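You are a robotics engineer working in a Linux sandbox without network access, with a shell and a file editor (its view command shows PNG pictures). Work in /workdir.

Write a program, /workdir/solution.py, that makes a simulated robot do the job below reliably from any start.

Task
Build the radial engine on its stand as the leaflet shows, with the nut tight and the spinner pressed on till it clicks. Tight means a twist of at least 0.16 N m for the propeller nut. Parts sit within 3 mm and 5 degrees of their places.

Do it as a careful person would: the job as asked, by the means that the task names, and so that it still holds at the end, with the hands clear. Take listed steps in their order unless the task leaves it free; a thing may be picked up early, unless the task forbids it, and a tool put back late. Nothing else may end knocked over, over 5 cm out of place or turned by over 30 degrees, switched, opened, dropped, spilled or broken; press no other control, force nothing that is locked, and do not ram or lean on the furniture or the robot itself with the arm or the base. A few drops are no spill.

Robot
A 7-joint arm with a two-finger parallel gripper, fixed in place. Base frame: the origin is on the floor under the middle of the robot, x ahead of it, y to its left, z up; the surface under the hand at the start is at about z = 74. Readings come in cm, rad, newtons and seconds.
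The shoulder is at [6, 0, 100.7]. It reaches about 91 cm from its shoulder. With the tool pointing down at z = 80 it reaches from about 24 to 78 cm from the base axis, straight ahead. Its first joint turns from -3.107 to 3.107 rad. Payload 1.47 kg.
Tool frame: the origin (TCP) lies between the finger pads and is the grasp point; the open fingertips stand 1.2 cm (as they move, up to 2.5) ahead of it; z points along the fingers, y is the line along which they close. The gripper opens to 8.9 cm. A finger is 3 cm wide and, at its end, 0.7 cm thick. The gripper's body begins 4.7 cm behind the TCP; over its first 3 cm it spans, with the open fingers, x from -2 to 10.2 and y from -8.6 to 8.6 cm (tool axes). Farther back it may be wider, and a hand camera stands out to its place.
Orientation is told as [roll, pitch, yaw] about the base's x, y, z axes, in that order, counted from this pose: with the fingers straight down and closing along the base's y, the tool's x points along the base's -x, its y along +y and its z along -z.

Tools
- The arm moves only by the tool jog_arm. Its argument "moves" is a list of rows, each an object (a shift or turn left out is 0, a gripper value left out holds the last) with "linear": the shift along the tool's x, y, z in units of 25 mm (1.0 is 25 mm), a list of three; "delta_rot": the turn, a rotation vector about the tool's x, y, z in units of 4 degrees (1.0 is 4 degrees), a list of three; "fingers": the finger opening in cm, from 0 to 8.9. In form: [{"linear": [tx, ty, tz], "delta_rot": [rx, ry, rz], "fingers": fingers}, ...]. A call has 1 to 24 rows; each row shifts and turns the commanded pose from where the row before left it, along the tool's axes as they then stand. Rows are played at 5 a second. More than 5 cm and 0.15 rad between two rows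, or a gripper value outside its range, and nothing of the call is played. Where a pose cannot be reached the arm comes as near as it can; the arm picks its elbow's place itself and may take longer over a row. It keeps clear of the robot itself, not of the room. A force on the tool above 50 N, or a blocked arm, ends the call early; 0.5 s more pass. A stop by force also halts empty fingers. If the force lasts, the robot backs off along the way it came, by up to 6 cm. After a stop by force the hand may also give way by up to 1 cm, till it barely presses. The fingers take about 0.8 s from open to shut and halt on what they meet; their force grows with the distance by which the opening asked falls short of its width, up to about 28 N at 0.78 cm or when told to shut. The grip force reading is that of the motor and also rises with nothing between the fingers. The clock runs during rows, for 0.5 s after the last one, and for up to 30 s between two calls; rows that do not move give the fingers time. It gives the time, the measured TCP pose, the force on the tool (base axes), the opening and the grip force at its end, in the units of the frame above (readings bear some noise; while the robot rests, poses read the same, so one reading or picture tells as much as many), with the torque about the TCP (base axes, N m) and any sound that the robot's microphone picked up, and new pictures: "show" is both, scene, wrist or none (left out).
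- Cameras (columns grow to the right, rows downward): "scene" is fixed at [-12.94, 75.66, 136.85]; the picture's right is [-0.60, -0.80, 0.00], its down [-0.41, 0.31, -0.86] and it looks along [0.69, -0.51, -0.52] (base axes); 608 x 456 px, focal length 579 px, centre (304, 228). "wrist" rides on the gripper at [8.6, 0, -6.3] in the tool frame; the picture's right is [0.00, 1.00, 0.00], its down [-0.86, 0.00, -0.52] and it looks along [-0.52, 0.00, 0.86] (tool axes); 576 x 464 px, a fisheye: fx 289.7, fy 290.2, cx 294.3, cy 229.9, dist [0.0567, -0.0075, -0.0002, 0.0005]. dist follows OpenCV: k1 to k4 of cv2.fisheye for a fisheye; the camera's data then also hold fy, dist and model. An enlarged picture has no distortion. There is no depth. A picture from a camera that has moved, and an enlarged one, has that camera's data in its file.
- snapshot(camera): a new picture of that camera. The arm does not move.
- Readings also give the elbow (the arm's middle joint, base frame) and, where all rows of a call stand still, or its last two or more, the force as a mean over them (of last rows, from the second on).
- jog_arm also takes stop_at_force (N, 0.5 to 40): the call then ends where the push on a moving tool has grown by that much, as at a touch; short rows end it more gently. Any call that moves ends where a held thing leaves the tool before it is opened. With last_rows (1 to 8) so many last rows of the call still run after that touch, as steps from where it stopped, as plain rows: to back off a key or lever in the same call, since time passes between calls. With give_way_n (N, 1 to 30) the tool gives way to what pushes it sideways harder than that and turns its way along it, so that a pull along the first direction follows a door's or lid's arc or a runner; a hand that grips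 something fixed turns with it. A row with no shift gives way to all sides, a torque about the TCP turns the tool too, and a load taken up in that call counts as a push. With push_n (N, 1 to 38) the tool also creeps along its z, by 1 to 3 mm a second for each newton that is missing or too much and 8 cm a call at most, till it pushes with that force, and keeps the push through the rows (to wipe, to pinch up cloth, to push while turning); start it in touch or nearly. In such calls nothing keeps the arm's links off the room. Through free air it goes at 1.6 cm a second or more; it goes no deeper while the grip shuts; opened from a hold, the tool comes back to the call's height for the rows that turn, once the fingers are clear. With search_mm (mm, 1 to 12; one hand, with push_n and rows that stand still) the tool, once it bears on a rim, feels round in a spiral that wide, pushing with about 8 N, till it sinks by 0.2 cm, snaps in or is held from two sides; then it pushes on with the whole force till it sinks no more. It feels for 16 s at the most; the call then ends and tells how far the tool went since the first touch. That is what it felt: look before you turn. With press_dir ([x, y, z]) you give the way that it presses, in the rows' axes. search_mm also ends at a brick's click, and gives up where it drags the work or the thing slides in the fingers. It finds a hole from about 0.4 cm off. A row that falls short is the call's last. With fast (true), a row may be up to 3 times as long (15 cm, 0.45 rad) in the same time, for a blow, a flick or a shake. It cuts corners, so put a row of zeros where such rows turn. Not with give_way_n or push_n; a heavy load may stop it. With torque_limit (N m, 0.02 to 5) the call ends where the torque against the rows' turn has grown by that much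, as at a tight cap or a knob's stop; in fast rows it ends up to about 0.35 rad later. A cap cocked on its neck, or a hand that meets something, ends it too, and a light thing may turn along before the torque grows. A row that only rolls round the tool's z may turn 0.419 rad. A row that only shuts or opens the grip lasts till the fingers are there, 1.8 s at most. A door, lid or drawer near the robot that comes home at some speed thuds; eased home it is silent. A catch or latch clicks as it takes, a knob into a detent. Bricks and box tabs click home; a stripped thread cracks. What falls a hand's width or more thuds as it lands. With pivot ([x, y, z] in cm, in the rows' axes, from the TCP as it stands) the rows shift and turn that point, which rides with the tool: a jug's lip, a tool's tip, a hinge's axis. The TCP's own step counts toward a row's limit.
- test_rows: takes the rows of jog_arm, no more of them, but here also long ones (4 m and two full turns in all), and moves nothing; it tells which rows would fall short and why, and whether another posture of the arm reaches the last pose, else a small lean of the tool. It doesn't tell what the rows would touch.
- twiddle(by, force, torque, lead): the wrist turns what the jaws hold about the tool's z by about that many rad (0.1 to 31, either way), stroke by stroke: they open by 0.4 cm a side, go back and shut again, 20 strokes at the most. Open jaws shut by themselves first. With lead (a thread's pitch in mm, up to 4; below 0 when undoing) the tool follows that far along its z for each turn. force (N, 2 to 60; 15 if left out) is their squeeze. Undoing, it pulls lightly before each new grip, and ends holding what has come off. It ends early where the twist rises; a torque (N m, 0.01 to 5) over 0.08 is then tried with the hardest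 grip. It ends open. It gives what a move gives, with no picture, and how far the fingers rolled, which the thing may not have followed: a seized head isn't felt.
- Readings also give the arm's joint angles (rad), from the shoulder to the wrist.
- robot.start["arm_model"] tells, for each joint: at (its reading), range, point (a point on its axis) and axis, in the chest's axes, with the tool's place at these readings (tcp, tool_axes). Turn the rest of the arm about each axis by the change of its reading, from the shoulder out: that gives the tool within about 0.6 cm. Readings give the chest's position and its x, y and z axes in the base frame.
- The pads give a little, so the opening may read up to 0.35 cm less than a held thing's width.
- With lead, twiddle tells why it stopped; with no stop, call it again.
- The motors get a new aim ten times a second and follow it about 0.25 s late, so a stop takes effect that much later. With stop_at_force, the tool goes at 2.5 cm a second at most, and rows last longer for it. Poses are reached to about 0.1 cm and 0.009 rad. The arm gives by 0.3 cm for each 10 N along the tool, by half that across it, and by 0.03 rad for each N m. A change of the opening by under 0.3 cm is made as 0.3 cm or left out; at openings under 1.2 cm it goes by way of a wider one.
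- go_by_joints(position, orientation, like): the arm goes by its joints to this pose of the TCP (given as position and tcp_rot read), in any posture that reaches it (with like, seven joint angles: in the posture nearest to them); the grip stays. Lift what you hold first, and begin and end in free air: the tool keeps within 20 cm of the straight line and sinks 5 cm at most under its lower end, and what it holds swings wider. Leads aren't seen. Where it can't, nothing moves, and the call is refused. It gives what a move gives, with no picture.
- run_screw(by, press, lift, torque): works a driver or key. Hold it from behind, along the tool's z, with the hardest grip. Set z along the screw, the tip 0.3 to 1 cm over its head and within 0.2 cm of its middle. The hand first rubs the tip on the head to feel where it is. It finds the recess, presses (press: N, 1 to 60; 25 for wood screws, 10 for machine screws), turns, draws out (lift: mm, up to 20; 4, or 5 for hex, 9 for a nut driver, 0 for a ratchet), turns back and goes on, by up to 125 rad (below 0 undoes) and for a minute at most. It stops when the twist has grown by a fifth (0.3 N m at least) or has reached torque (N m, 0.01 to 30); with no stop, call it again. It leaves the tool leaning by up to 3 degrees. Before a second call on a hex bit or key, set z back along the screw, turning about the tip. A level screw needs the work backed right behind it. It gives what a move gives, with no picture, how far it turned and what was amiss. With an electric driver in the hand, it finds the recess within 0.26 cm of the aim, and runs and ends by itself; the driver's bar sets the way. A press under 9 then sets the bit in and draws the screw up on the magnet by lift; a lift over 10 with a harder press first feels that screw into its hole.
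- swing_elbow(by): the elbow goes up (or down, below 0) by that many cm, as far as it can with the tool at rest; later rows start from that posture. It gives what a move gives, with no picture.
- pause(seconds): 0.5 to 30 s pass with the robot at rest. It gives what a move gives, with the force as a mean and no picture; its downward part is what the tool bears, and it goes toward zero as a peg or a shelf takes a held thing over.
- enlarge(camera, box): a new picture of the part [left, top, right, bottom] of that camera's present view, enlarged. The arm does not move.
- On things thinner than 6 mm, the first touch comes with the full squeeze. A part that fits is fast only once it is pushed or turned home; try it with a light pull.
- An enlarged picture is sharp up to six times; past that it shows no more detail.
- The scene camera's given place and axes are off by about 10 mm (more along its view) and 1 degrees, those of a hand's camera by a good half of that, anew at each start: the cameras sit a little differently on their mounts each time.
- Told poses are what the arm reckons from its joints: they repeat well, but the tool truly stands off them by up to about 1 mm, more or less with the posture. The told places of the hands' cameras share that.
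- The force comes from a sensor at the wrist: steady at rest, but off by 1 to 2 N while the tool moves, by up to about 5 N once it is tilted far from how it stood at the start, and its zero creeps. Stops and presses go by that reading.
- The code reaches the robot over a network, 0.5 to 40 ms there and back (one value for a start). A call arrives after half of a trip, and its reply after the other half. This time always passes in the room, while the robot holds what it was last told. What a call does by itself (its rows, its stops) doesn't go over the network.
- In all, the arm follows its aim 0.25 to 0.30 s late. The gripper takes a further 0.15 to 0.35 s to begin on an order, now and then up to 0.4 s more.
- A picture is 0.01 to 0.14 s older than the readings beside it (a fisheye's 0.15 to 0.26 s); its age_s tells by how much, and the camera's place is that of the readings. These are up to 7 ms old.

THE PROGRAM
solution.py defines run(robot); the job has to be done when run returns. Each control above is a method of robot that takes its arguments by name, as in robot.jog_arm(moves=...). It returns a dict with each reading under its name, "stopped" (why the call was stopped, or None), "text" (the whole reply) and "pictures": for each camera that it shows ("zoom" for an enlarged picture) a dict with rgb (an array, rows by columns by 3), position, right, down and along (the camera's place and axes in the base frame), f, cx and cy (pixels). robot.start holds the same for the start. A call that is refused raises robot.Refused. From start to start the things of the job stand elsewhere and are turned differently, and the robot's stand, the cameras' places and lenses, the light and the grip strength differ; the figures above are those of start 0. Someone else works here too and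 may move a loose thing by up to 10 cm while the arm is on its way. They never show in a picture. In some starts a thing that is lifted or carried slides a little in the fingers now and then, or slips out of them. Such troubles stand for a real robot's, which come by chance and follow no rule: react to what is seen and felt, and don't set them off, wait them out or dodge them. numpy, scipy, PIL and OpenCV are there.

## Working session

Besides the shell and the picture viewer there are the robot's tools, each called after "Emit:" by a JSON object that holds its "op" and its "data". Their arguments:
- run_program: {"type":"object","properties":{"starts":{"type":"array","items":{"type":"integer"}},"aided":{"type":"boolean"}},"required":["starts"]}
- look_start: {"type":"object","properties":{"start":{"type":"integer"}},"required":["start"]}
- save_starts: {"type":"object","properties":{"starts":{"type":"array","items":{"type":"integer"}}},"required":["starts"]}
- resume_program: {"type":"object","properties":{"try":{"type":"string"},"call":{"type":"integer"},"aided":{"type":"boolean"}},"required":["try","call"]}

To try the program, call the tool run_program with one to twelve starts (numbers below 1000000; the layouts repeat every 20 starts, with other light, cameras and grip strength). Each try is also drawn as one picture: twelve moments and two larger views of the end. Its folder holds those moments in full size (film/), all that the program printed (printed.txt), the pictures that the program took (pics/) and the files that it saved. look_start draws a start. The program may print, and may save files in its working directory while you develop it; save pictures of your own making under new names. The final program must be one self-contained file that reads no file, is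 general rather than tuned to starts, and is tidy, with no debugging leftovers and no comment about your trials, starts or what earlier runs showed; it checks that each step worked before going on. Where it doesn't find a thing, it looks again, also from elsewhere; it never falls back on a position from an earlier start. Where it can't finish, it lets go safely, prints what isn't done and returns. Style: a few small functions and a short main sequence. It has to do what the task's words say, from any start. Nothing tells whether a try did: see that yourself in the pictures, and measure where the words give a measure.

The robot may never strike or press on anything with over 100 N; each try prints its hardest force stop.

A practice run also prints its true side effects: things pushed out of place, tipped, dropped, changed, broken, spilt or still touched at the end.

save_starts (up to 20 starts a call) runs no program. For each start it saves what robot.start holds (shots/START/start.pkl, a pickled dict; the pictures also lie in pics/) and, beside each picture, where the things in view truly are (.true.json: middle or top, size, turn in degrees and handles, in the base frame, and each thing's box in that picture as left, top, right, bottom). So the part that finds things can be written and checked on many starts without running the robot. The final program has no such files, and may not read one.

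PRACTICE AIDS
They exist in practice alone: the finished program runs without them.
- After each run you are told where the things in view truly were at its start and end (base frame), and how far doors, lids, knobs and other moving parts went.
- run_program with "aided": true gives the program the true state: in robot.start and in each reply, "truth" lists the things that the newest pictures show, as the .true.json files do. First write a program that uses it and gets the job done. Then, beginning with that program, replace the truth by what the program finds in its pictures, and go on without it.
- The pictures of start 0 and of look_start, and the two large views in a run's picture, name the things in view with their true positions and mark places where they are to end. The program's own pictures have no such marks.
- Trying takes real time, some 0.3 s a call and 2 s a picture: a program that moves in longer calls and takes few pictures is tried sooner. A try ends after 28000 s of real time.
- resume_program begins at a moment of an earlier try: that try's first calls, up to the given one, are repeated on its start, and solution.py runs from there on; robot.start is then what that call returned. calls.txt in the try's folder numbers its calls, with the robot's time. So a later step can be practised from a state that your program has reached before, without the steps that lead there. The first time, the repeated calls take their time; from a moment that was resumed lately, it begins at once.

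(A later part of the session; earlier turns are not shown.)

```bash
cd /workdir; sed -n 1,420p solution.py
```

```text
"""Builds the radial engine on its stand, in the leaflet's order.

Lengths are in cm, angles in rad, poses are 4 x 4 matrices in the base frame.
Things are found by their colour in a map of the table and measured by fitting
the edges of their models to enlarged pictures of the wrist camera. Each part is
measured before it is taken, in the hand, and once more in its place.
"""
import re
from contextlib import suppress
from dataclasses import dataclass, field
from itertools import combinations, product

import cv2
import numpy as np
from scipy.optimize import least_squares
from scipy.spatial import Delaunay, cKDTree
from scipy.spatial.transform import Rotation

PI = np.pi
TABLE = 74.0
SHOULDER = np.array([6.0, 0.0, 100.7])
inv, norm = np.linalg.inv, np.linalg.norm


class Trouble(Exception):
    """A step did not work."""


# ---------------------------------------------------------------- poses

def frame(place=(0, 0, 0), turn=(0, 0, 0)):
    """A pose from a place and a rotation vector."""
    pose = np.eye(4)
    pose[:3, :3] = Rotation.from_rotvec(turn).as_matrix()
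    pose[:3, 3] = place
    return pose


def shift(x=0.0, y=0.0, z=0.0):
    return frame((x, y, z))


def turn(x=0.0, y=0.0, z=0.0):
    return frame(turn=(x, y, z))


def apply(pose, points):
    return np.asarray(points, float) @ pose[:3, :3].T + pose[:3, 3]


def unit(v):
    return v / np.maximum(norm(v, axis=-1, keepdims=True), 1e-9)


def wrap(angle, period=2 * PI):
    return (angle + period / 2) % period - period / 2


def heading(v):
    return np.arctan2(v[1], v[0])


def turn_between(a, b):
    """The rotation vector from pose a to pose b, in a's axes."""
    return Rotation.from_matrix(a[:3, :3].T @ b[:3, :3]).as_rotvec()


def tilt_between(a, b):
    return np.arccos(np.clip(a[:3, 2] @ b[:3, 2], -1, 1))


def distance(a, b):
    return norm(a[:3, 3] - b[:3, 3])


def is_near(a, b, length, angle):
    return distance(a, b) < length and norm(turn_between(a, b)) < angle


def between(a, b, step, angle):
    """Poses on the straight way from a to b, without a."""
    way, rotation = b[:3, 3] - a[:3, 3], turn_between(a, b)
    count = int(max(norm(way) / step, norm(rotation) / angle)) + 1
    return [frame(way * s) @ a @ frame(turn=rotation * s) for s in np.arange(1, count + 1) / count]


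# ---------------------------------------------------------------- models

@dataclass
class Block:
    """A box from corner low to corner high, in the axes of pose."""
    low: tuple
    high: tuple
    colour: tuple = (1, 1, 1)
    pose: np.ndarray = field(default_factory=frame)

    def at(self, pose):
        return Block(self.low, self.high, self.colour, pose @ self.pose)

    def grown(self, margin):
        return Block(np.subtract(self.low, margin), np.add(self.high, margin), self.colour, self.pose)

    def corners(self):
        return apply(self.pose, list(product(*zip(self.low, self.high))))

    def points(self, step):
        axes = [np.linspace(a, b, int((b - a) / step) + 2) for a, b in zip(self.low, self.high)]
        return apply(self.pose, np.stack(np.meshgrid(*axes), -1).reshape(-1, 3))

    def gap(self, points):
        local = apply(inv(self.pose), points)
        return norm(local - np.clip(local, self.low, self.high), axis=1).min()

    def hides(self, points, eye):
        """For each point, whether the block stands between it and eye."""
        local, eye = apply(inv(self.pose), points), apply(inv(self.pose), eye)
        ends = [(np.add(corner, inset) - local) / (eye - local + 1e-9)
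                for corner, inset in ((self.low, 0.02), (self.high, -0.02))]
        return np.maximum(np.minimum(*ends).max(-1), 0) < np.minimum(np.maximum(*ends).min(-1), 1)


class Turned:
    """A body of revolution about z, from its outline (radius, height), counter-clockwise."""
    GRID = 0.01

    def __init__(self, outline, colour):
        self.outline, self.colour = np.array(outline, float), colour
        cells = np.round(self.outline / self.GRID).astype(np.int32) + [0, 3]
        section = np.zeros(cells.max(0)[::-1] + 5, np.uint8)
        self.section = cv2.erode(cv2.fillPoly(section, [cells], 1), np.ones((5, 5), np.uint8)) > 0
        self.sides = np.roll(self.outline, -1, 0) - self.outline
        self.normals = unit(self.sides[:, ::-1] * [1, -1])

    def at(self, pose):
        return Turned(self.outline + [0, pose[2, 3]], self.colour)

    @staticmethod
    def circle(radius, z, step):
        angle = np.linspace(0, 2 * PI, int(2 * PI * radius / step) + 8, endpoint=False)
        return np.c_[radius * np.cos(angle), radius * np.sin(angle), np.full(len(angle), z)]

    def points(self, step):
        return np.vstack([self.circle(*(corner + side * s), step)
                          for corner, side in zip(self.outline, self.sides)
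                          for s in np.arange(0, 1, step / norm(side))])

    def edges(self, eye, step):
        """Creases and silhouettes seen from eye, as (points, directions)."""
        for (r, z), side, normal, before in zip(self.outline, self.sides, self.normals,
                                                np.roll(self.normals, 1, 0)):
            if r == 0:
                continue
            ring = self.circle(r, z, step * max(1, r / 3))
            sight = np.c_[ring[:, :2] @ eye[:2] / r - r, eye[2] - ring[:, 2]]
            ring = ring[((sight @ normal) * (sight @ before) < 0) | (normal @ before < 0.87)]
            yield ring, np.cross([0, 0, 1], ring) / r
            if abs(side[1]) > 0.35:
                cosine = (r + side[0] / side[1] * (eye[2] - z)) / max(norm(eye[:2]), 1e-6)
                for sign in (1, -1) if abs(cosine) < 1 else ():
                    ends = [(r, 0, z), (r + side[0], 0, z + side[1])]
                    yield line(*apply(turn(z=heading(eye) + sign * np.arccos(cosine)), ends), step)

    def hides(self, points, eye):
        depth = np.r_[0.06, np.arange(0.12, 2 * self.outline.max(), 0.12)]
        ray = (points[:, None] + unit(eye - points)[:, None] * depth[:, None]) / self.GRID
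        rows = np.clip(ray[..., 2] + 3.5, 0, self.section.shape[0] - 1).astype(int)
        columns = np.clip(np.hypot(ray[..., 0], ray[..., 1]) + 0.5, 0, self.section.shape[1] - 1).astype(int)
        return self.section[rows, columns].any(1)


def line(a, b, step):
    """Points along a straight edge, and their directions."""
    way = np.subtract(b, a)
    count = max(1, int(norm(way) / step))
    return a + way * ((np.arange(count) + 0.5) / count)[:, None], np.tile(unit(way), (count, 1))


def chain(*points):
    return list(zip(points, points[1:]))


def mirrored(lines):
    return np.vstack([lines, np.multiply(lines, [1, -1, 1])])


class Shape:
    """Solids, and the straight edges that show on them. z = 0 is the underside."""

    def __init__(self, solids, lines=(), step=0.15):
        self.solids, self.ends, self.step = solids, np.reshape(lines, (-1, 2, 3)), step
        self.lines = [line(a, b, step) for a, b in lines]
        skins = [solid.points(0.12) for solid in solids]
        self.skin = np.vstack(skins)
        self.colours = np.vstack([np.tile(s.colour, (len(p), 1)) for s, p in zip(solids, skins)])
        self.cloud = self.skin[np.unique(np.round(self.skin / 0.5), axis=0, return_index=True)[1]]
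        self.box = Block(self.skin.min(0), self.skin.max(0))
        self.middle = (self.box.low + self.box.high) / 2
        self.pale = self.colours.mean() > 0.75

    def edges(self, pose, eye, screens=()):
        """Points and directions, in the shape's axes, of the edges that eye sees."""
        local = apply(inv(pose), eye)
        found = self.lines + [e for s in self.solids if isinstance(s, Turned) for e in s.edges(local, self.step)]
        points, directions = (np.vstack(part) for part in zip(*found))
        for solid in self.solids:
            seen = ~solid.hides(points, local)
            points, directions = points[seen], directions[seen]
        for screen in screens:
            seen = ~screen.hides(apply(pose, points), eye)
            points, directions = points[seen], directions[seen]
        return points, directions


# Colours are relative to the table top.
BLACK, GREY, STEEL, SILVER = (0.22, 0.22, 0.23), (0.52, 0.54, 0.58), (0.62, 0.63, 0.67), (0.85, 0.85, 0.85)
RED, ORANGE, BRASS, YELLOW = (0.8, 0.23, 0.22), (1.08, 0.54, 0.22), (0.75, 0.52, 0.1), (1.0, 0.85, 0.3)
COPPER, WOOD, BLUE = (0.68, 0.4, 0.27), (0.8, 0.5, 0.27), (0.32, 0.46, 0.7)

SLOT_ANGLE, SLOT_RADIUS = 2 * PI / 7, 5.77
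FLOOR, POST_TOP, SHAFT_TOP = 3.6, 6.0, 14.3


def bored(outline, colour):
    """The solids of a part that slides on the shaft; its bore looks dark from above."""
    top = outline[-1][1]
    return [Turned([(0.44, 0), *outline, (0.54, top), (0.44, top - 0.1)], colour),
            Block((-0.35, -0.35, 0), (0.35, 0.35, 0.01), BLACK)]


def stand_shape():
    """The foot, the shaft, and the seven-sided crankcase with a slot in each side."""
    outer, inner, slot, slope = 3.3, 2.92, 0.63, np.tan(PI / 7)
    rim, outer_corner, inner_corner = POST_TOP - 0.1, outer * slope, inner * slope
    solids = [Turned([(0, 0), (6.4, 0), (6.4, 1.6), (4.9, 1.6), (4.9, 1.8), (4.7, 2.0), (0, 2.0)], STEEL),
              Turned([(0, FLOOR), (0.4, FLOOR), (0.4, SHAFT_TOP - 0.2), (0.3, SHAFT_TOP), (0, SHAFT_TOP)], STEEL)]
    blocks = [Block((0, -outer_corner, 3.3), (outer, outer_corner, FLOOR), GREY),
              Block((inner, slot, 3.3), (outer, outer_corner, rim), GREY),
              Block((inner, -outer_corner, 3.3), (outer, -slot, rim), GREY)]
    side = mirrored(
        chain((outer, 0, 3.3), (outer, outer_corner, 3.3))
        + chain((outer, 0, FLOOR), (outer, slot, FLOOR), (outer, slot, rim), (outer, outer_corner, rim))
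        + chain((inner, inner_corner, FLOOR), (inner, slot, FLOOR), (inner, slot, rim), (inner, inner_corner, rim))
        + chain((3.22, 3.22 * slope, POST_TOP), (3.22, 0.72, POST_TOP), (3.0, 0.72, POST_TOP),
                (3.0, 3.0 * slope, POST_TOP)))
    turns = [turn(z=k * SLOT_ANGLE) for k in range(7)]
    return Shape(solids + [block.at(t) for t in turns for block in blocks],
                 np.vstack([apply(t, side) for t in turns]), step=0.3)


def cylinder_shape():
    """Lies along x, from the T-shaped foot to the red rocker covers."""
    solids = [Block((-3.2, -1, 0), (-2.9, 1, 2.4), BLACK), Block((-2.9, -0.6, 0), (-2.44, 0.6, 2.4), BLACK),
              Block((-2.44, -1.2, 0), (-2.14, 1.2, 2.4), BLACK), Block((-2.14, -1.1, 0.7), (0.92, 1.1, 1.7), BLACK),
              Block((-2.14, -0.7, 0.2), (0.92, 0.7, 2.15), BLACK), Block((0.92, -1.25, 0), (2.53, 1.25, 2.4), GREY),
              Block((2.53, 0.2, 0.25), (3.2, 1.12, 2.15), RED), Block((2.53, -1.12, 0.25), (3.2, -0.2, 2.15), RED)]
    foot = [(-3.2, 0), (-3.2, 1), (-2.9, 1), (-2.9, 0.6), (-2.44, 0.6), (-2.44, 1.2), (-2.14, 1.2), (-2.14, 0)]
    head = [(0.92, 0), (0.92, 1.25), (2.53, 1.25), (2.53, 0)]
    lines = [((-2.1, 0.41 + side, 2.3), (0.9, 0.8 + side, 2.3)) for side in (0.105, -0.105)]
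    for plan in (foot, head):
        lines += [edge for z in (0, 2.4) for edge in chain(*[(x, y, z) for x, y in plan])]
        lines += [((x, y, 0.2), (x, y, 2.4)) for x, y in plan if y > 0.9]
    lines += [edge for z in (0.3, 2.1)
              for edge in chain((2.6, 0.2, z), (3.15, 0.2, z), (3.15, 1.12, z), (2.6, 1.12, z))]
    lines += [((3.15, y, 0.4), (3.15, y, 2.0)) for y in (0.2, 1.12)]
    return Shape(solids, mirrored(lines))


def propeller_shape():
    """Lies along x. A blade is told by its half width and its twist along the way."""
    plan = [(1.5, 0.8, 0.2), (3.5, 1.02, 0.47), (6.3, 1.35, 0.47), (10.5, 1.13, 0.26), (12, 0.83, 0.16),
            (13.5, 0.45, 0.08)]
    blade = [Block((x0, -0.9 * min(y0, y1), 0.55), (x1, 0.9 * min(y0, y1), 0.75), YELLOW if x0 == 12 else WOOD)
             for (x0, y0, _), (x1, y1, _) in chain(*plan)]
    lines = [edge for side in (1, -1) for edge in chain(*[(x, side * y, 0.65 + side * z) for x, y, z in plan])]
    return Shape(bored([(1.3, 0), (1.3, 1.3)], WOOD) + blade + [block.at(turn(z=PI)) for block in blade],
                 np.vstack([lines, apply(turn(z=PI), lines)]))


@dataclass(eq=False)
class Kind:
    """A kind of part."""
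    name: str
    shape: Shape
    seat: float  # the height of its underside on the stand
    width: float  # between the fingers
    tips: float  # the height of the fingertips on it
    grips: list = field(default_factory=lambda: ALL_ROUND)  # where it is gripped for mounting
    period: float = 0.0  # the turn after which it looks the same; 0 for round parts
    spare: list = ()  # (grip, width) that only serve to fetch it
    rolls: list = (PI / 2,)  # the turns about its x in which it may lie toppled

    def rests(self, step, rolls):
        """The poses in which it may lie with these rolls, turned so finely that its ends move by step."""
        poses = []
        for roll in rolls:
            rolled = turn(x=roll) @ frame(-self.shape.middle)
            rest = shift(z=-apply(rolled, self.shape.skin)[:, 2].min()) @ rolled
            yaws = np.arange(0, 2 * PI if roll else self.period, step / norm(self.shape.box.high))
            poses += [turn(z=yaw) @ rest for yaw in yaws] or [rest]
        return poses


STAND = stand_shape()
LEAFLET, LEAFLET_LEAN = Block((-0.3, -21, 0), (0, 21, 29.7)), 0.51
LEAFLET_RULES = (20.2, 12.1, -4.05, -20.2)  # the upright lines in its lowest row of pictures
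TUBE = [(5.6 + 0.6 * np.cos(a), 0.7 + 0.7 * np.sin(a)) for a in np.arange(24) * PI / 12]
DOME = [(0, 0), (1.4, 0), (1.4, 1), (1.17, 1.77), (0.72, 2.47), (0.2, 2.9), (0, 2.9)]
ALL_ROUND = [turn(z=k * PI / 12) for k in range(24)]

EXHAUST = Kind("exhaust ring", Shape([Turned(TUBE, COPPER)]), seat=1.6, width=1.6, tips=0.15,
               grips=[yaw @ shift(y=5.45) @ turn(z=side) for yaw in ALL_ROUND for side in (0, PI)], rolls=())
GEAR = Kind("cam gear", Shape(bored([(1.65, 0), (1.65, 1.15), (0.85, 1.15), (0.85, 3.4)], BRASS)),
            seat=FLOOR, width=1.7, tips=2.4, rolls=(PI / 2, 1.91))
CYLINDER = Kind("cylinder", cylinder_shape(), seat=FLOOR, width=2.5, tips=0.3, grips=[shift(x=1.3)], period=2 * PI,
                spare=[(shift(x=1.5) @ turn(z=PI), 2.5), (turn(z=PI / 2), 6.4), (turn(z=-PI / 2), 6.4)],
                rolls=(PI / 2, -PI / 2, PI))
NOSE = Kind("nose case", Shape(bored([(3.6, 0), (3.6, 0.45), (2, 0.8), (2, 2.1), (1.25, 3)], BLUE)),
            seat=POST_TOP, width=4.0, tips=1.2, rolls=())
IGNITION = Kind("ignition ring", Shape([Turned([(2.05, 0), (2.8, 0), (2.8, 1), (2.2, 1), (2.05, 0.85)], ORANGE)]),
                seat=6.8, width=5.6, tips=0.25)
DRIVE = Kind("drive washer", Shape(bored([(1.34, 0), (1.34, 1)], SILVER)), seat=9.0, width=2.7, tips=0.2)
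PROPELLER = Kind("propeller", propeller_shape(), seat=10.0, width=2.6, tips=0.2, grips=[turn(), turn(z=PI)],
                 period=PI, spare=[(yaw, 2.6) for k, yaw in enumerate(ALL_ROUND) if k % 12 in (1, 2, 10, 11)],
                 rolls=())
PRESSURE = Kind("pressure washer", Shape(bored([(1.1, 0), (1.1, 0.8)], BLACK)), seat=11.3, width=2.2, tips=0.2)
NUT = Kind("propeller nut", Shape(bored([(1.34, 0), (1.34, 1.1)], YELLOW)), seat=12.1, width=2.7, tips=0.25)
SPINNER = Kind("spinner", Shape([Turned(DOME, RED)]), seat=13.33, width=2.8, tips=0.25, rolls=(PI / 2, 1.84))
ORDER = [EXHAUST, GEAR] + [CYLINDER] * 7 + [NOSE, IGNITION, DRIVE, PROPELLER, PRESSURE, NUT, SPINNER]
PLAINEST_FIRST = [EXHAUST, PROPELLER, NOSE, IGNITION, CYLINDER, SPINNER, PRESSURE, GEAR, NUT, DRIVE]


# ---------------------------------------------------------------- pictures

class View:
    """A picture and its camera. mount corrects the told place of the camera."""

    def __init__(self, picture, mount=np.eye(4)):
        self.picture, self.rgb = picture, picture["rgb"]
        axes = Rotation.from_matrix(np.transpose([picture[k] for k in ("right", "down", "along")]))
        self.told = frame(picture["position"], axes.as_rotvec())
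        self.pose = self.told @ mount
        self.focal = np.array([picture["f"], picture.get("fy", picture["f"])])
        self.centre = np.array([picture["cx"], picture["cy"]]) - 0.5
        self.fisheye = picture.get("model") == "fisheye"
        self.log = cv2.GaussianBlur(np.log(self.rgb.astype(np.float32) + 25), (0, 0), 0.8)

    @property
    def eye(self):
        return self.pose[:3, 3]

    def project(self, points, pose=None):
        local = apply(inv(self.pose if pose is None else pose), points)
        if not self.fisheye:
            return local[..., :2] / np.maximum(local[..., 2:], 1e-3) * self.focal + self.centre
        angle = np.arctan2(norm(local[..., :2], axis=-1, keepdims=True), local[..., 2:])
        bent = angle * np.polyval([*self.picture["dist"][::-1], 1], angle ** 2)
        return unit(local[..., :2]) * bent * self.focal + self.centre

    def rays(self, pixels):
        flat = (np.asarray(pixels, float) - self.centre) / self.focal
        if self.fisheye:
            flat = cv2.fisheye.undistortPoints(flat[None], np.eye(3), np.asarray(self.picture["dist"]))[0]
        return unit(np.c_[flat, np.ones(len(flat))]) @ self.pose[:3, :3].T

    def shows(self, pixels, border=3):
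        height, width = self.rgb.shape[:2]
        return ((pixels > border) & (pixels < [width - border, height - border])).all(-1)

    def scale(self, point):
        """Pixels per cm at point."""
        return self.focal[0] / apply(inv(self.pose), point)[2]

    def outline(self, points, directions):
        """Pixels and unit normals of edge points."""
        pixels = self.project(points)
        return pixels, unit(self.project(points + 0.01 * directions) - pixels)[:, ::-1] * [-1, 1]

    def nearest_edges(self, pixels, normals, reach):
        """How far along each normal the picture has an edge, and how clear it is (0 to 1)."""
        steps = np.arange(-int(2 * reach) - 3, int(2 * reach) + 4)
        sideways = normals[:, None, ::-1] * [1, -1] * np.array([-2, 0, 2])[:, None]
        grid = pixels[:, None, None] + normals[:, None, None] * steps[:, None, None] + sideways[:, None]
        profile = sample(self.log, grid.reshape(len(pixels), -1, 2)).reshape(len(pixels), -1, 3, 3).mean(2)
        slope = norm(profile[:, 2:] - profile[:, :-2], axis=2)
        left, middle, right, steps = slope[:, :-2], slope[:, 1:-1], slope[:, 2:], steps[2:-2]
        peak = (middle >= left) & (middle > right)
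        best = (peak * middle / (middle + 0.12) * np.exp(-0.5 * (steps / reach) ** 2)).argmax(1)
        left, middle, right, peak = (a[np.arange(len(best)), best] for a in (left, middle, right, peak))
        fraction = np.clip(0.5 * (left - right) / np.minimum(left - 2 * middle + right, -1e-6), -0.5, 0.5)
        return steps[best] + fraction, peak * middle ** 2 / (middle ** 2 + 0.06 ** 2)


def sample(image, pixels):
    pixels = pixels.astype(np.float32)
    return cv2.remap(image, pixels[..., 0], pixels[..., 1], cv2.INTER_LINEAR, borderMode=cv2.BORDER_REPLICATE)


def moved(pose, change, axes, centre):
    """pose, shifted and turned about centre (in its own axes) by six numbers in the given axes."""
    pivot = frame(apply(pose, centre))
    return pivot @ frame(axes @ change[:3], axes @ change[3:]) @ inv(pivot) @ pose


def refine(view, shape, guess, spread, axes=np.eye(3), screens=(), reach=0.2):
    """Fits a shape's edges to a picture, starting within about reach of the truth.

    spread says how far the pose may differ from the guess, along and about the axes.
    Returns the pose and the share of the edges that were found (0 to 1).
    """
    change, quality = np.zeros(6), 0.0
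    scale = view.scale(apply(guess, shape.middle))
    finest = max(1.2, 0.02 * scale)

    def pose(change):
        return moved(guess, change, axes, shape.middle)

    for count, width in enumerate(np.r_[np.geomspace(max(reach * scale, finest), finest, 9), finest, finest]):
        if count % 4 == 0:
            points, directions = shape.edges(pose(change), view.eye, screens)
            inside = view.shows(view.project(apply(pose(change), points)))
```

Emit:
{"op": "run_program", "data": {"starts": [91,92,93,94,95,96,97,98,99,100,101,102]}}

```text
start 91: the program ran to its end; ended at 1148 s after 599 calls; force stops 0; side effects: none; picture: runs/060_start91/film.png
truly, at the start (base frame, cm): exhaust ring middle [66.6, 8.3, 74.7], turned -92.0 degrees; cam gear middle [45.0, 34.0, 75.7], turned -138.0 degrees; nose case middle [48.7, 2.1, 75.5], turned 6.0 degrees; ignition ring middle [65.7, -16.7, 74.5], turned -72.0 degrees; drive washer middle [41.4, 15.8, 74.5], turned -117.0 degrees; two-blade propeller middle [64.8, 49.2, 74.6], turned -97.0 degrees; pressure washer middle [57.2, 1.3, 74.4], turned -12.0 degrees; engine cylinder middle [40.4, 48.4, 75.2], turned 88.0 degrees; engine cylinder middle [51.4, 51.5, 75.2], turned 24.0 degrees; engine cylinder middle [53.0, 61.1, 75.2], turned 24.0 degrees; engine cylinder middle [42.0, 23.8, 75.2], turned -105.0 degrees; engine cylinder middle [72.2, 41.2, 75.2], turned -72.0 degrees; engine cylinder middle [44.9, 40.2, 75.2], turned 158.0 degrees; engine cylinder middle [54.7, 36.4, 75.2], turned -22.0 degrees; propeller nut middle [48.3, 15.0, 74.5], turned -178.0 degrees; spinner middle [57.9, -19.3, 75.4], turned 58.0 degrees
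truly, at the end (base frame, cm): exhaust ring middle [57.0, 25.1, 76.3], turned -83.0 degrees; nose case middle [57.0, 25.0, 81.5], turned 20.0 degrees; ignition ring middle [57.0, 25.1, 81.3], turned -25.0 degrees; drive washer middle [57.0, 25.0, 83.5], turned -118.0 degrees; two-blade propeller middle [57.0, 25.0, 84.6], turned -90.0 degrees; pressure washer middle [57.0, 25.0, 85.7], turned 17.0 degrees; engine cylinder middle [51.8, 27.5, 78.7], turned 154.0 degrees; engine cylinder middle [60.6, 29.5, 78.7], turned 51.0 degrees; engine cylinder middle [51.8, 22.5, 78.7], turned -154.0 degrees; engine cylinder middle [55.7, 19.4, 78.7], turned -103.0 degrees; engine cylinder middle [62.8, 25.1, 78.7], turned 0.0 degrees; engine cylinder middle [55.7, 30.7, 78.7], turned 103.0 degrees; engine cylinder middle [60.6, 20.5, 78.7], turned -51.0 degrees; propeller nut middle [57.0, 25.0, 86.7], turned -103.0 degrees; spinner middle [57.0, 25.0, 88.8], turned 102.0 degrees; crankcase stand middle [57.0, 25.0, 81.1], turned -90.0 degrees
Trouble: the cam gear was missed
The engine is built.

start 92: the program ran to its end; ended at 1016 s after 523 calls; force stops 0; side effects: none; picture: runs/060_start92/film.png
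truly, at the start (base frame, cm): exhaust ring middle [58.5, -2.2, 74.7], turned -26.0 degrees; cam gear middle [39.9, 9.7, 75.7], turned 161.0 degrees; nose case middle [51.8, -27.0, 75.5], turned -105.0 degrees; ignition ring middle [41.4, -14.8, 74.5], turned 142.0 degrees; drive washer middle [65.4, 11.2, 74.5], turned 114.0 degrees; two-blade propeller middle [66.7, 38.8, 74.6], turned -96.0 degrees; pressure washer middle [62.0, -19.4, 74.4], turned -121.0 degrees; engine cylinder middle [44.3, 2.1, 75.2], turned 149.0 degrees; engine cylinder middle [58.0, 58.0, 75.2], turned 110.0 degrees; engine cylinder middle [43.7, 38.5, 75.2], turned -156.0 degrees; engine cylinder middle [36.4, 48.0, 75.2], turned 57.0 degrees; engine cylinder middle [43.1, 25.6, 75.2], turned 173.0 degrees; engine cylinder middle [52.4, 37.3, 75.2], turned -83.0 degrees; engine cylinder middle [44.2, 53.6, 75.2], turned -74.0 degrees; propeller nut middle [58.0, -34.9, 74.5], turned 154.0 degrees; spinner middle [37.5, -0.2, 75.4], turned 15.0 degrees
truly, at the end (base frame, cm): exhaust ring middle [52.0, 15.0, 76.3], turned 1.0 degrees; nose case middle [52.0, 15.0, 81.5], turned -45.0 degrees; ignition ring middle [51.9, 15.0, 81.3], turned -171.0 degrees; drive washer middle [52.0, 15.0, 83.5], turned 114.0 degrees; two-blade propeller middle [52.0, 15.0, 84.6], turned -90.0 degrees; pressure washer middle [52.1, 15.0, 85.7], turned -90.0 degrees; engine cylinder middle [46.8, 17.6, 78.7], turned 154.0 degrees; engine cylinder middle [46.8, 12.5, 78.7], turned -154.0 degrees; engine cylinder middle [55.6, 19.6, 78.7], turned 51.0 degrees; engine cylinder middle [57.8, 15.1, 78.7], turned 0.0 degrees; engine cylinder middle [50.7, 20.7, 78.7], turned 103.0 degrees; engine cylinder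 middle [55.6, 10.5, 78.7], turned -51.0 degrees; engine cylinder middle [50.7, 9.4, 78.7], turned -103.0 degrees; propeller nut middle [52.0, 15.0, 86.7], turned -162.0 degrees; spinner middle [52.0, 15.0, 88.8], turned 30.0 degrees; crankcase stand middle [52.0, 15.0, 81.1], turned -90.0 degrees
The engine is built.

start 93: the program ran to its end; ended at 1251 s after 621 calls; force stops 0; side effects: none; picture: runs/060_start93/film.png
truly, at the start (base frame, cm): exhaust ring middle [60.6, -2.3, 74.7], turned -84.0 degrees; cam gear middle [49.8, -20.8, 75.7], turned 178.0 degrees; nose case middle [45.3, -8.3, 75.5], turned 77.0 degrees; ignition ring middle [42.6, -18.4, 74.5], turned 69.0 degrees; drive washer middle [65.5, -22.9, 74.5], turned -149.0 degrees; two-blade propeller middle [57.7, 45.6, 74.6], turned -83.0 degrees; pressure washer middle [37.2, 3.9, 74.4], turned 131.0 degrees; engine cylinder middle [41.7, 25.2, 75.2], turned 77.0 degrees; engine cylinder middle [40.6, 56.7, 75.2], turned -76.0 degrees; engine cylinder middle [37.9, 44.4, 75.2], turned -101.0 degrees; engine cylinder middle [76.1, 41.7, 75.2], turned -13.0 degrees; engine cylinder middle [63.2, 20.7, 75.2], turned 157.0 degrees; engine cylinder middle [45.7, 45.3, 75.2], turned 127.0 degrees; engine cylinder middle [50.6, 53.8, 75.2], turned 94.0 degrees; propeller nut middle [44.7, -28.1, 74.5], turned -103.0 degrees; spinner middle [56.0, -15.1, 75.4], turned -111.0 degrees
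truly, at the end (base frame, cm): exhaust ring middle [52.0, 15.0, 76.3], turned -60.0 degrees; nose case middle [52.0, 15.0, 81.5], turned 108.0 degrees; ignition ring middle [52.1, 15.0, 81.3], turned 115.0 degrees; drive washer middle [52.0, 15.0, 83.5], turned -104.0 degrees; two-blade propeller middle [52.0, 15.0, 84.6], turned -90.0 degrees; pressure washer middle [52.0, 15.0, 85.7], turned 146.0 degrees; engine cylinder middle [55.6, 19.5, 78.7], turned 51.0 degrees; engine cylinder middle [46.8, 12.5, 78.7], turned -154.0 degrees; engine cylinder middle [55.6, 10.5, 78.7], turned -51.0 degrees; engine cylinder middle [50.7, 9.4, 78.7], turned -103.0 degrees; engine cylinder middle [50.7, 20.7, 78.7], turned 103.0 degrees; engine cylinder middle [57.8, 15.0, 78.7], turned 0.0 degrees; engine cylinder middle [46.8, 17.5, 78.7], turned 154.0 degrees; propeller nut middle [52.0, 15.0, 86.7], turned -44.0 degrees; spinner middle [52.0, 15.0, 88.8], turned -81.0 degrees; crankcase stand middle [52.0, 15.0, 81.1], turned -90.0 degrees
Trouble: the cylinder sticks
Trouble: no cylinder where it was expected
The engine is built.

start 94: the program ran to its end; ended at 1105 s after 568 calls; force stops 0; side effects: none; picture: runs/060_start94/film.png
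truly, at the start (base frame, cm): exhaust ring middle [72.3, -10.8, 74.7], turned -167.0 degrees; cam gear middle [73.2, 12.4, 75.7], turned 44.0 degrees; nose case middle [49.6, 11.1, 75.5], turned 5.0 degrees; ignition ring middle [64.5, -25.2, 74.5], turned 128.0 degrees; drive washer middle [54.1, -21.0, 74.5], turned -111.0 degrees; two-blade propeller middle [68.0, 43.0, 74.6], turned 89.0 degrees; pressure washer middle [51.8, -6.5, 74.4], turned 123.0 degrees; engine cylinder middle [71.4, 24.2, 75.2], turned 122.0 degrees; engine cylinder middle [51.8, 40.7, 75.2], turned 115.0 degrees; engine cylinder middle [49.9, 56.8, 75.2], turned -91.0 degrees; engine cylinder middle [52.7, 23.1, 75.2], turned -63.0 degrees; engine cylinder middle [46.0, 20.9, 75.2], turned -87.0 degrees; engine cylinder middle [77.2, 26.0, 75.2], turned 89.0 degrees; engine cylinder middle [61.0, 24.6, 75.2], turned 86.0 degrees; propeller nut middle [58.6, -36.1, 74.5], turned -128.0 degrees; spinner middle [52.0, -11.6, 75.4], turned 1.0 degrees
truly, at the end (base frame, cm): exhaust ring middle [62.1, 10.1, 76.3], turned -179.0 degrees; nose case middle [62.0, 10.0, 81.5], turned 3.0 degrees; ignition ring middle [62.1, 10.0, 81.3], turned 157.0 degrees; drive washer middle [62.0, 10.0, 83.5], turned -81.0 degrees; two-blade propeller middle [62.0, 10.0, 84.6], turned 90.0 degrees; pressure washer middle [62.0, 10.0, 85.7], turned 138.0 degrees; engine cylinder middle [60.7, 15.6, 78.7], turned 103.0 degrees; engine cylinder middle [56.8, 12.5, 78.7], turned 154.0 degrees; engine cylinder middle [56.8, 7.5, 78.7], turned -154.0 degrees; engine cylinder middle [65.6, 5.5, 78.7], turned -51.0 degrees; engine cylinder middle [60.8, 4.4, 78.7], turned -103.0 degrees; engine cylinder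 middle [67.8, 10.0, 78.7], turned 0.0 degrees; engine cylinder middle [65.6, 14.5, 78.7], turned 52.0 degrees; propeller nut middle [62.0, 10.0, 86.7], turned -82.0 degrees; spinner middle [62.0, 10.0, 88.8], turned 31.0 degrees; crankcase stand middle [62.0, 10.0, 81.1], turned -90.0 degrees
Trouble: no nose case where it was expected
The engine is built.

start 95: the program ran to its end; ended at 1252 s after 634 calls; force stops 0; side effects: none; picture: runs/060_start95/film.png
truly, at the start (base frame, cm): exhaust ring middle [56.3, 4.3, 74.7], turned -89.0 degrees; cam gear middle [50.9, 31.8, 75.7], turned -159.0 degrees; nose case middle [37.5, -2.5, 75.5], turned 92.0 degrees; ignition ring middle [39.9, -18.0, 74.5], turned -32.0 degrees; drive washer middle [51.0, -7.2, 74.5], turned -57.0 degrees; two-blade propeller middle [60.8, 44.6, 74.6], turned -88.0 degrees; pressure washer middle [67.8, -1.2, 74.4], turned 127.0 degrees; engine cylinder middle [66.9, 31.9, 75.2], turned 73.0 degrees; engine cylinder middle [67.5, 54.0, 75.2], turned 16.0 degrees; engine cylinder middle [57.8, 63.9, 75.2], turned 91.0 degrees; engine cylinder middle [43.9, 61.3, 75.2], turned 90.0 degrees; engine cylinder middle [37.9, 18.9, 75.2], turned 132.0 degrees; engine cylinder middle [41.8, 48.6, 75.2], turned 62.0 degrees; engine cylinder middle [42.3, 28.2, 75.2], turned 82.0 degrees; propeller nut middle [66.1, 16.2, 74.5], turned -155.0 degrees; spinner middle [38.1, 4.8, 75.4], turned 170.0 degrees
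truly, at the end (base frame, cm): exhaust ring middle [52.0, 20.0, 76.3], turned -89.0 degrees; nose case middle [52.0, 20.0, 81.5], turned 120.0 degrees; ignition ring middle [52.0, 20.0, 81.3], turned 29.0 degrees; drive washer middle [52.0, 20.0, 83.5], turned -27.0 degrees; two-blade propeller middle [52.0, 20.0, 84.6], turned -90.0 degrees; pressure washer middle [52.0, 20.1, 85.7], turned -112.0 degrees; engine cylinder middle [57.8, 20.0, 78.7], turned 0.0 degrees; engine cylinder middle [50.7, 14.4, 78.7], turned -103.0 degrees; engine cylinder middle [46.8, 17.5, 78.7], turned -154.0 degrees; engine cylinder middle [46.8, 22.5, 78.7], turned 154.0 degrees; engine cylinder middle [50.7, 25.7, 78.7], turned 103.0 degrees; engine cylinder middle [55.6, 15.5, 78.7], turned -51.0 degrees; engine cylinder middle [55.6, 24.6, 78.7], turned 51.0 degrees; propeller nut middle [52.0, 20.0, 86.7], turned -140.0 degrees; spinner middle [52.0, 20.0, 88.8], turned -175.0 degrees; crankcase stand middle [52.0, 20.0, 81.1], turned -90.0 degrees
Trouble: stopped in row 5: the held thing left the tool; the commanded pose is now the measured one
Trouble: the ignition ring was missed
The engine is built.

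start 96: the program ran to its end; ended at 956 s after 490 calls; force stops 0; side effects: none; picture: runs/060_start96/film.png
truly, at the start (base frame, cm): exhaust ring middle [60.1, 19.8, 74.7], turned -45.0 degrees; cam gear middle [47.5, 13.8, 75.7], turned -153.0 degrees; nose case middle [70.4, 12.1, 75.5], turned 139.0 degrees; ignition ring middle [62.8, 1.5, 74.5], turned 166.0 degrees; drive washer middle [50.4, 7.0, 74.5], turned -132.0 degrees; two-blade propeller middle [33.2, 53.7, 74.6], turned -45.0 degrees; pressure washer middle [57.6, 7.5, 74.4], turned -155.0 degrees; engine cylinder middle [20.2, 34.5, 75.2], turned 15.0 degrees; engine cylinder middle [14.7, 50.7, 75.2], turned -49.0 degrees; engine cylinder middle [24.1, 52.5, 75.2], turned -8.0 degrees; engine cylinder middle [33.4, 37.8, 75.2], turned 78.0 degrees; engine cylinder middle [40.3, 16.5, 75.2], turned 55.0 degrees; engine cylinder middle [31.0, 67.5, 75.2], turned 9.0 degrees; engine cylinder middle [30.2, 24.6, 75.2], turned 167.0 degrees; propeller nut middle [70.1, 26.1, 74.5], turned 149.0 degrees; spinner middle [70.7, -1.4, 75.4], turned -55.0 degrees
truly, at the end (base frame, cm): exhaust ring middle [43.8, 29.8, 76.3], turned -31.0 degrees; nose case middle [43.9, 29.7, 81.5], turned 168.0 degrees; ignition ring middle [43.9, 29.7, 81.3], turned -164.0 degrees; drive washer middle [43.9, 29.7, 83.5], turned -102.0 degrees; two-blade propeller middle [43.9, 29.7, 84.6], turned -45.0 degrees; pressure washer middle [43.9, 29.8, 85.7], turned -126.0 degrees; engine cylinder middle [49.6, 29.0, 78.7], turned -6.0 degrees; engine cylinder middle [41.9, 24.2, 78.7], turned -109.0 degrees; engine cylinder middle [46.9, 24.8, 78.7], turned -58.0 degrees; engine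 cylinder middle [47.9, 33.8, 78.7], turned 45.0 degrees; engine cylinder middle [43.2, 35.4, 78.7], turned 96.0 degrees; engine cylinder middle [38.4, 27.8, 78.7], turned -161.0 degrees; engine cylinder middle [38.9, 32.8, 78.7], turned 148.0 degrees; propeller nut middle [43.8, 29.7, 86.7], turned 164.0 degrees; spinner middle [43.8, 29.7, 88.8], turned -11.0 degrees; crankcase stand middle [43.8, 29.7, 81.1], turned -45.0 degrees
The engine is built.

start 97: the program ran to its end; ended at 1164 s after 593 calls; force stops 0; side effects: none; picture: runs/060_start97/film.png
truly, at the start (base frame, cm): exhaust ring middle [48.9, 31.2, 74.7], turned -31.0 degrees; cam gear middle [39.6, 24.1, 75.7], turned -167.0 degrees; nose case middle [41.1, 14.1, 75.5], turned 57.0 degrees; ignition ring middle [66.1, 22.8, 74.5], turned 165.0 degrees; drive washer middle [31.3, 23.4, 74.5], turned -152.0 degrees; two-blade propeller middle [22.9, 65.4, 74.6], turned -49.0 degrees; pressure washer middle [51.1, 10.3, 74.4], turned 65.0 degrees; engine cylinder middle [4.8, 72.1, 75.2], turned 125.0 degrees; engine cylinder middle [13.2, 42.3, 75.2], turned -72.0 degrees; engine cylinder middle [18.4, 51.9, 75.2], turned -59.0 degrees; engine cylinder middle [-4.3, 72.0, 75.2], turned -83.0 degrees; engine cylinder middle [23.7, 55.8, 75.2], turned -51.0 degrees; engine cylinder middle [26.8, 79.8, 75.2], turned 176.0 degrees; engine cylinder middle [4.3, 57.6, 75.2], turned 126.0 degrees; propeller nut middle [56.4, 18.8, 74.5], turned 100.0 degrees; spinner middle [45.1, 47.0, 75.4], turned 37.0 degrees
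truly, at the end (base frame, cm): exhaust ring middle [29.7, 43.9, 76.3], turned 21.0 degrees; nose case middle [29.7, 43.8, 81.5], turned 102.0 degrees; ignition ring middle [29.7, 43.8, 81.3], turned -149.0 degrees; drive washer middle [29.7, 43.8, 83.5], turned -137.0 degrees; two-blade propeller middle [29.7, 43.8, 84.6], turned -45.0 degrees; pressure washer middle [29.7, 43.8, 85.7], turned 124.0 degrees; engine cylinder middle [24.8, 46.9, 78.7], turned 148.0 degrees; engine cylinder middle [33.8, 47.9, 78.7], turned 45.0 degrees; engine cylinder middle [32.8, 38.9, 78.7], turned -58.0 degrees; engine cylinder middle [27.8, 38.4, 78.7], turned -109.0 degrees; engine cylinder middle [35.4, 43.2, 78.7], turned -6.0 degrees; engine cylinder middle [24.2, 41.9, 78.7], turned -161.0 degrees; engine cylinder middle [29.0, 49.6, 78.7], turned 97.0 degrees; propeller nut middle [29.7, 43.8, 86.7], turned 147.0 degrees; spinner middle [29.7, 43.8, 88.8], turned 51.0 degrees; crankcase stand middle [29.7, 43.8, 81.1], turned -45.0 degrees
Trouble: the fingers met something on the way to the cylinder
The engine is built.

start 98: the program ran to its end; ended at 1087 s after 544 calls; force stops 0; side effects: none; picture: runs/060_start98/film.png
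truly, at the start (base frame, cm): exhaust ring middle [49.9, -1.2, 74.7], turned -80.0 degrees; cam gear middle [59.3, 9.9, 75.7], turned -21.0 degrees; nose case middle [35.7, -6.9, 75.5], turned -60.0 degrees; ignition ring middle [60.0, -14.4, 74.5], turned 6.0 degrees; drive washer middle [42.0, -21.1, 74.5], turned -160.0 degrees; two-blade propeller middle [60.3, 32.7, 74.6], turned -97.0 degrees; pressure washer middle [68.3, -15.1, 74.4], turned -172.0 degrees; engine cylinder middle [34.2, 17.8, 75.2], turned -24.0 degrees; engine cylinder middle [37.0, 40.0, 75.2], turned -59.0 degrees; engine cylinder middle [44.2, 49.9, 75.2], turned -69.0 degrees; engine cylinder middle [37.9, 57.5, 75.2], turned -114.0 degrees; engine cylinder middle [30.4, 44.8, 75.2], turned -89.0 degrees; engine cylinder middle [45.8, 31.8, 75.2], turned -65.0 degrees; engine cylinder middle [50.5, 42.9, 75.2], turned 100.0 degrees; propeller nut middle [56.1, -30.0, 74.5], turned 163.0 degrees; spinner middle [50.8, -16.4, 75.4], turned -157.0 degrees
truly, at the end (base frame, cm): exhaust ring middle [47.0, 15.1, 76.3], turned -52.0 degrees; nose case middle [47.0, 15.0, 81.5], turned -15.0 degrees; ignition ring middle [47.0, 15.1, 81.3], turned 36.0 degrees; drive washer middle [47.0, 15.0, 83.5], turned -115.0 degrees; two-blade propeller middle [47.0, 15.0, 84.6], turned -90.0 degrees; pressure washer middle [47.0, 15.0, 85.7], turned -128.0 degrees; engine cylinder middle [52.8, 15.0, 78.7], turned 0.0 degrees; engine cylinder middle [45.7, 9.4, 78.7], turned -103.0 degrees; engine cylinder middle [41.8, 12.5, 78.7], turned -154.0 degrees; engine cylinder middle [41.8, 17.5, 78.7], turned 154.0 degrees; engine cylinder middle [50.6, 19.5, 78.7], turned 51.0 degrees; engine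 cylinder middle [50.6, 10.5, 78.7], turned -51.0 degrees; engine cylinder middle [45.7, 20.7, 78.7], turned 103.0 degrees; propeller nut middle [47.0, 15.0, 86.7], turned -144.0 degrees; spinner middle [47.0, 15.0, 88.8], turned -113.0 degrees; leaflet middle [76.8, 10.1, 87.3], turned -90.0 degrees
Trouble: no nose case where it was expected
The engine is built.

start 99: the program ran to its end; ended at 1032 s after 523 calls; force stops 0; side effects: none; picture: runs/060_start99/film.png
truly, at the start (base frame, cm): exhaust ring middle [73.5, 32.2, 74.7], turned 36.0 degrees; cam gear middle [14.3, 54.3, 75.7], turned 55.0 degrees; nose case middle [63.4, 7.8, 75.5], turned 132.0 degrees; ignition ring middle [31.4, 23.9, 74.5], turned 14.0 degrees; drive washer middle [57.2, 29.2, 74.5], turned -130.0 degrees; two-blade propeller middle [19.0, 78.4, 74.6], turned -45.0 degrees; pressure washer middle [56.1, 10.4, 74.4], turned 130.0 degrees; engine cylinder middle [31.5, 64.5, 75.2], turned -53.0 degrees; engine cylinder middle [9.8, 61.9, 75.2], turned 173.0 degrees; engine cylinder middle [12.4, 70.2, 75.2], turned 90.0 degrees; engine cylinder middle [24.7, 56.4, 75.2], turned -143.0 degrees; engine cylinder middle [41.1, 57.4, 75.2], turned -78.0 degrees; engine cylinder middle [39.2, 33.4, 75.2], turned -105.0 degrees; engine cylinder middle [7.1, 79.1, 75.2], turned -123.0 degrees; propeller nut middle [46.5, 20.7, 74.5], turned 141.0 degrees; spinner middle [57.6, 40.9, 75.4], turned -8.0 degrees
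truly, at the end (base frame, cm): exhaust ring middle [33.2, 47.3, 76.3], turned 78.0 degrees; nose case middle [33.2, 47.4, 81.5], turned -169.0 degrees; ignition ring middle [33.2, 47.3, 81.3], turned 30.0 degrees; drive washer middle [33.2, 47.4, 83.5], turned -99.0 degrees; two-blade propeller middle [33.2, 47.4, 84.6], turned -45.0 degrees; pressure washer middle [33.3, 47.3, 85.7], turned 176.0 degrees; engine cylinder middle [37.3, 51.5, 78.7], turned 45.0 degrees; engine cylinder middle [32.6, 53.1, 78.7], turned 96.0 degrees; engine cylinder middle [27.8, 45.4, 78.7], turned -161.0 degrees; engine cylinder middle [28.3, 50.4, 78.7], turned 148.0 degrees; engine cylinder middle [36.3, 42.5, 78.7], turned -58.0 degrees; engine cylinder middle [39.0, 46.7, 78.7], turned -6.0 degrees; engine cylinder middle [31.3, 41.9, 78.7], turned -109.0 degrees; propeller nut middle [33.2, 47.4, 86.7], turned 171.0 degrees; spinner middle [33.2, 47.4, 88.8], turned 6.0 degrees; crankcase stand middle [33.2, 47.4, 81.1], turned -45.0 degrees
The engine is built.

start 100: the program ran to its end; ended at 1128 s after 580 calls; force stops 0; side effects: none; picture: runs/060_start100/film.png
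truly, at the start (base frame, cm): exhaust ring middle [55.4, 3.5, 74.7], turned -147.0 degrees; cam gear middle [39.0, -16.2, 75.7], turned -39.0 degrees; nose case middle [40.3, -3.1, 75.5], turned 31.0 degrees; ignition ring middle [65.3, -12.5, 74.5], turned -83.0 degrees; drive washer middle [57.9, -17.6, 74.5], turned 101.0 degrees; two-blade propeller middle [54.7, 44.9, 74.6], turned -74.0 degrees; pressure washer middle [53.4, -19.2, 74.4], turned -92.0 degrees; engine cylinder middle [40.9, 7.2, 75.2], turned 14.0 degrees; engine cylinder middle [64.9, 22.6, 75.2], turned -51.0 degrees; engine cylinder middle [42.8, 31.7, 75.2], turned -49.0 degrees; engine cylinder middle [39.2, 44.2, 75.2], turned -80.0 degrees; engine cylinder middle [64.0, 31.5, 75.2], turned -120.0 degrees; engine cylinder middle [54.8, 62.3, 75.2], turned 178.0 degrees; engine cylinder middle [62.8, 46.5, 75.2], turned 94.0 degrees; propeller nut middle [46.6, -14.4, 74.5], turned -58.0 degrees; spinner middle [40.5, 21.8, 75.4], turned -78.0 degrees
truly, at the end (base frame, cm): exhaust ring middle [52.0, 20.0, 76.3], turned -112.0 degrees; nose case middle [52.0, 20.0, 81.5], turned 60.0 degrees; ignition ring middle [52.0, 20.1, 81.3], turned -52.0 degrees; drive washer middle [52.0, 20.0, 83.5], turned 137.0 degrees; two-blade propeller middle [52.0, 20.0, 84.6], turned -90.0 degrees; pressure washer middle [52.0, 20.0, 85.7], turned -46.0 degrees; engine cylinder middle [55.6, 24.5, 78.7], turned 51.0 degrees; engine cylinder middle [55.6, 15.5, 78.7], turned -51.0 degrees; engine cylinder middle [57.8, 20.0, 78.7], turned 0.0 degrees; engine cylinder middle [50.7, 25.7, 78.7], turned 103.0 degrees; engine cylinder middle [50.7, 14.4, 78.7], turned -103.0 degrees; engine cylinder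 middle [46.8, 17.5, 78.7], turned -154.0 degrees; engine cylinder middle [46.8, 22.5, 78.7], turned 154.0 degrees; propeller nut middle [52.0, 20.0, 86.7], turned -14.0 degrees; spinner middle [52.0, 20.0, 88.8], turned -139.0 degrees; crankcase stand middle [52.0, 20.0, 81.1], turned -90.0 degrees
Trouble: the cylinder was missed
The engine is built.

start 101: the program ran to its end; ended at 1070 s after 541 calls; force stops 0; side effects: none; picture: runs/060_start101/film.png
truly, at the start (base frame, cm): exhaust ring middle [23.6, -49.2, 74.7], turned -74.0 degrees; cam gear middle [39.7, -23.7, 75.7], turned 79.0 degrees; nose case middle [8.1, -45.2, 75.5], turned -133.0 degrees; ignition ring middle [14.8, -25.6, 74.5], turned 63.0 degrees; drive washer middle [12.4, -36.1, 74.5], turned -33.0 degrees; two-blade propeller middle [52.4, -21.2, 74.6], turned -134.0 degrees; pressure washer middle [-1.2, -47.4, 74.4], turned -27.0 degrees; engine cylinder middle [26.3, -18.8, 75.2], turned 40.0 degrees; engine cylinder middle [48.6, -13.7, 75.2], turned 31.0 degrees; engine cylinder middle [37.8, -15.2, 75.2], turned -21.0 degrees; engine cylinder middle [45.6, -3.3, 75.2], turned 15.0 degrees; engine cylinder middle [34.5, -7.6, 75.2], turned 14.0 degrees; engine cylinder middle [69.2, -25.8, 75.2], turned 176.0 degrees; engine cylinder middle [60.4, -3.7, 75.2], turned -148.0 degrees; propeller nut middle [29.2, -66.0, 74.5], turned 60.0 degrees; spinner middle [17.2, -66.5, 75.4], turned -101.0 degrees
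truly, at the end (base frame, cm): exhaust ring middle [29.6, -29.7, 76.3], turned -43.0 degrees; nose case middle [29.6, -29.7, 81.5], turned -105.0 degrees; ignition ring middle [29.7, -29.8, 81.3], turned 81.0 degrees; drive washer middle [29.7, -29.7, 83.5], turned -3.0 degrees; two-blade propeller middle [29.7, -29.7, 84.6], turned -135.0 degrees; pressure washer middle [29.7, -29.7, 85.7], turned 15.0 degrees; engine cylinder middle [35.4, -29.1, 78.7], turned 6.0 degrees; engine cylinder middle [32.7, -24.8, 78.7], turned 58.0 degrees; engine cylinder middle [33.8, -33.8, 78.7], turned -45.0 degrees; engine cylinder middle [24.8, -32.8, 78.7], turned -148.0 degrees; engine cylinder middle [29.0, -35.4, 78.7], turned -96.0 degrees; engine cylinder middle [24.2, -27.8, 78.7], turned 161.0 degrees; engine cylinder middle [27.8, -24.2, 78.7], turned 109.0 degrees; propeller nut middle [29.7, -29.7, 86.7], turned 75.0 degrees; spinner middle [29.7, -29.7, 88.8], turned -70.0 degrees; leaflet middle [55.7, -49.8, 87.3], turned -134.0 degrees
Trouble: the cam gear was missed
The engine is built.

start 102: the program ran to its end; ended at 1042 s after 537 calls; force stops 0; side effects: none; picture: runs/060_start102/film.png
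truly, at the start (base frame, cm): exhaust ring middle [57.3, 9.5, 74.7], turned -89.0 degrees; cam gear middle [38.7, -17.9, 75.7], turned -90.0 degrees; nose case middle [60.8, -19.0, 75.5], turned 32.0 degrees; ignition ring middle [61.2, -1.8, 74.5], turned -88.0 degrees; drive washer middle [48.6, -12.9, 74.5], turned -17.0 degrees; two-blade propeller middle [62.6, 55.5, 74.6], turned 9.0 degrees; pressure washer middle [47.9, -6.8, 74.4], turned 170.0 degrees; engine cylinder middle [63.8, 20.0, 75.2], turned -149.0 degrees; engine cylinder middle [64.5, 39.7, 75.2], turned -54.0 degrees; engine cylinder middle [43.7, 51.1, 75.2], turned 105.0 degrees; engine cylinder middle [41.8, 61.5, 75.2], turned -30.0 degrees; engine cylinder middle [53.4, 37.1, 75.2], turned 141.0 degrees; engine cylinder middle [40.0, 42.2, 75.2], turned 180.0 degrees; engine cylinder middle [52.8, 67.9, 75.2], turned 32.0 degrees; propeller nut middle [38.8, 20.0, 74.5], turned -105.0 degrees; spinner middle [38.7, 14.3, 75.4], turned -153.0 degrees
truly, at the end (base frame, cm): exhaust ring middle [52.0, 25.1, 76.3], turned -53.0 degrees; nose case middle [52.0, 25.0, 81.5], turned 75.0 degrees; ignition ring middle [52.0, 25.0, 81.3], turned -59.0 degrees; drive washer middle [52.0, 25.1, 83.5], turned 28.0 degrees; two-blade propeller middle [52.0, 25.0, 84.6], turned 90.0 degrees; pressure washer middle [52.0, 25.1, 85.7], turned -145.0 degrees; engine cylinder middle [55.6, 20.5, 78.7], turned -51.0 degrees; engine cylinder middle [50.7, 19.4, 78.7], turned -103.0 degrees; engine cylinder middle [55.6, 29.5, 78.7], turned 51.0 degrees; engine cylinder middle [57.8, 25.0, 78.7], turned 0.0 degrees; engine cylinder middle [50.7, 30.7, 78.7], turned 103.0 degrees; engine cylinder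 middle [46.8, 27.6, 78.7], turned 154.0 degrees; engine cylinder middle [46.8, 22.5, 78.7], turned -154.0 degrees; propeller nut middle [52.0, 25.0, 86.7], turned -105.0 degrees; spinner middle [52.0, 25.0, 88.8], turned -153.0 degrees; crankcase stand middle [52.0, 25.0, 81.1], turned -90.0 degrees
The engine is built.
```

```bash
cd /workdir; ls runs/060_start91; head -5 runs/060_start91/calls.txt | cut -c1-300; cat runs/060_start91/printed.txt; for s in $(seq 91 102); do echo "== $s"; grep -n -i -E "twiddle|click|thud|crack|left the tool" runs/060_start$s/calls.txt | cut -c1-220 | tail -8; done | head -120
```

```text
calls.txt
film
film.png
pics
printed.txt
solution.py
1 3.4 s jog_arm
2 4.9 s go_by_joints
3 9.9 s jog_arm
4 11.5 s pause
5 11.5 s snapshot
Trouble: the cam gear was missed
The engine is built.
== 91
547:547 974.3 s twiddle
549:549 1030.0 s twiddle
551:551 1081.5 s twiddle
== 92
474:474 851.9 s twiddle
476:476 906.7 s twiddle
478:478 957.1 s twiddle
== 93
572:572 1078.0 s twiddle
574:574 1134.8 s twiddle
576:576 1186.5 s twiddle
== 94
518:518 937.8 s twiddle
520:520 993.4 s twiddle
522:522 1043.6 s twiddle
== 95
583:583 1084.6 s twiddle
585:585 1140.7 s twiddle
587:587 1192.0 s twiddle
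== 96
440:440 784.4 s twiddle
442:442 840.1 s twiddle
444:444 891.2 s twiddle
== 97
543:543 998.1 s twiddle
545:545 1053.9 s twiddle
547:547 1105.6 s twiddle
== 98
495:495 908.5 s twiddle
497:497 963.9 s twiddle
499:499 1024.0 s twiddle
== 99
474:474 866.0 s twiddle
476:476 921.4 s twiddle
478:478 972.9 s twiddle
== 100
532:532 960.5 s twiddle
534:534 1016.0 s twiddle
536:536 1066.4 s twiddle
== 101
493:493 904.1 s twiddle
495:495 960.1 s twiddle
497:497 1010.7 s twiddle
== 102
487:487 878.3 s twiddle
489:489 933.2 s twiddle
491:491 983.8 s twiddle
```

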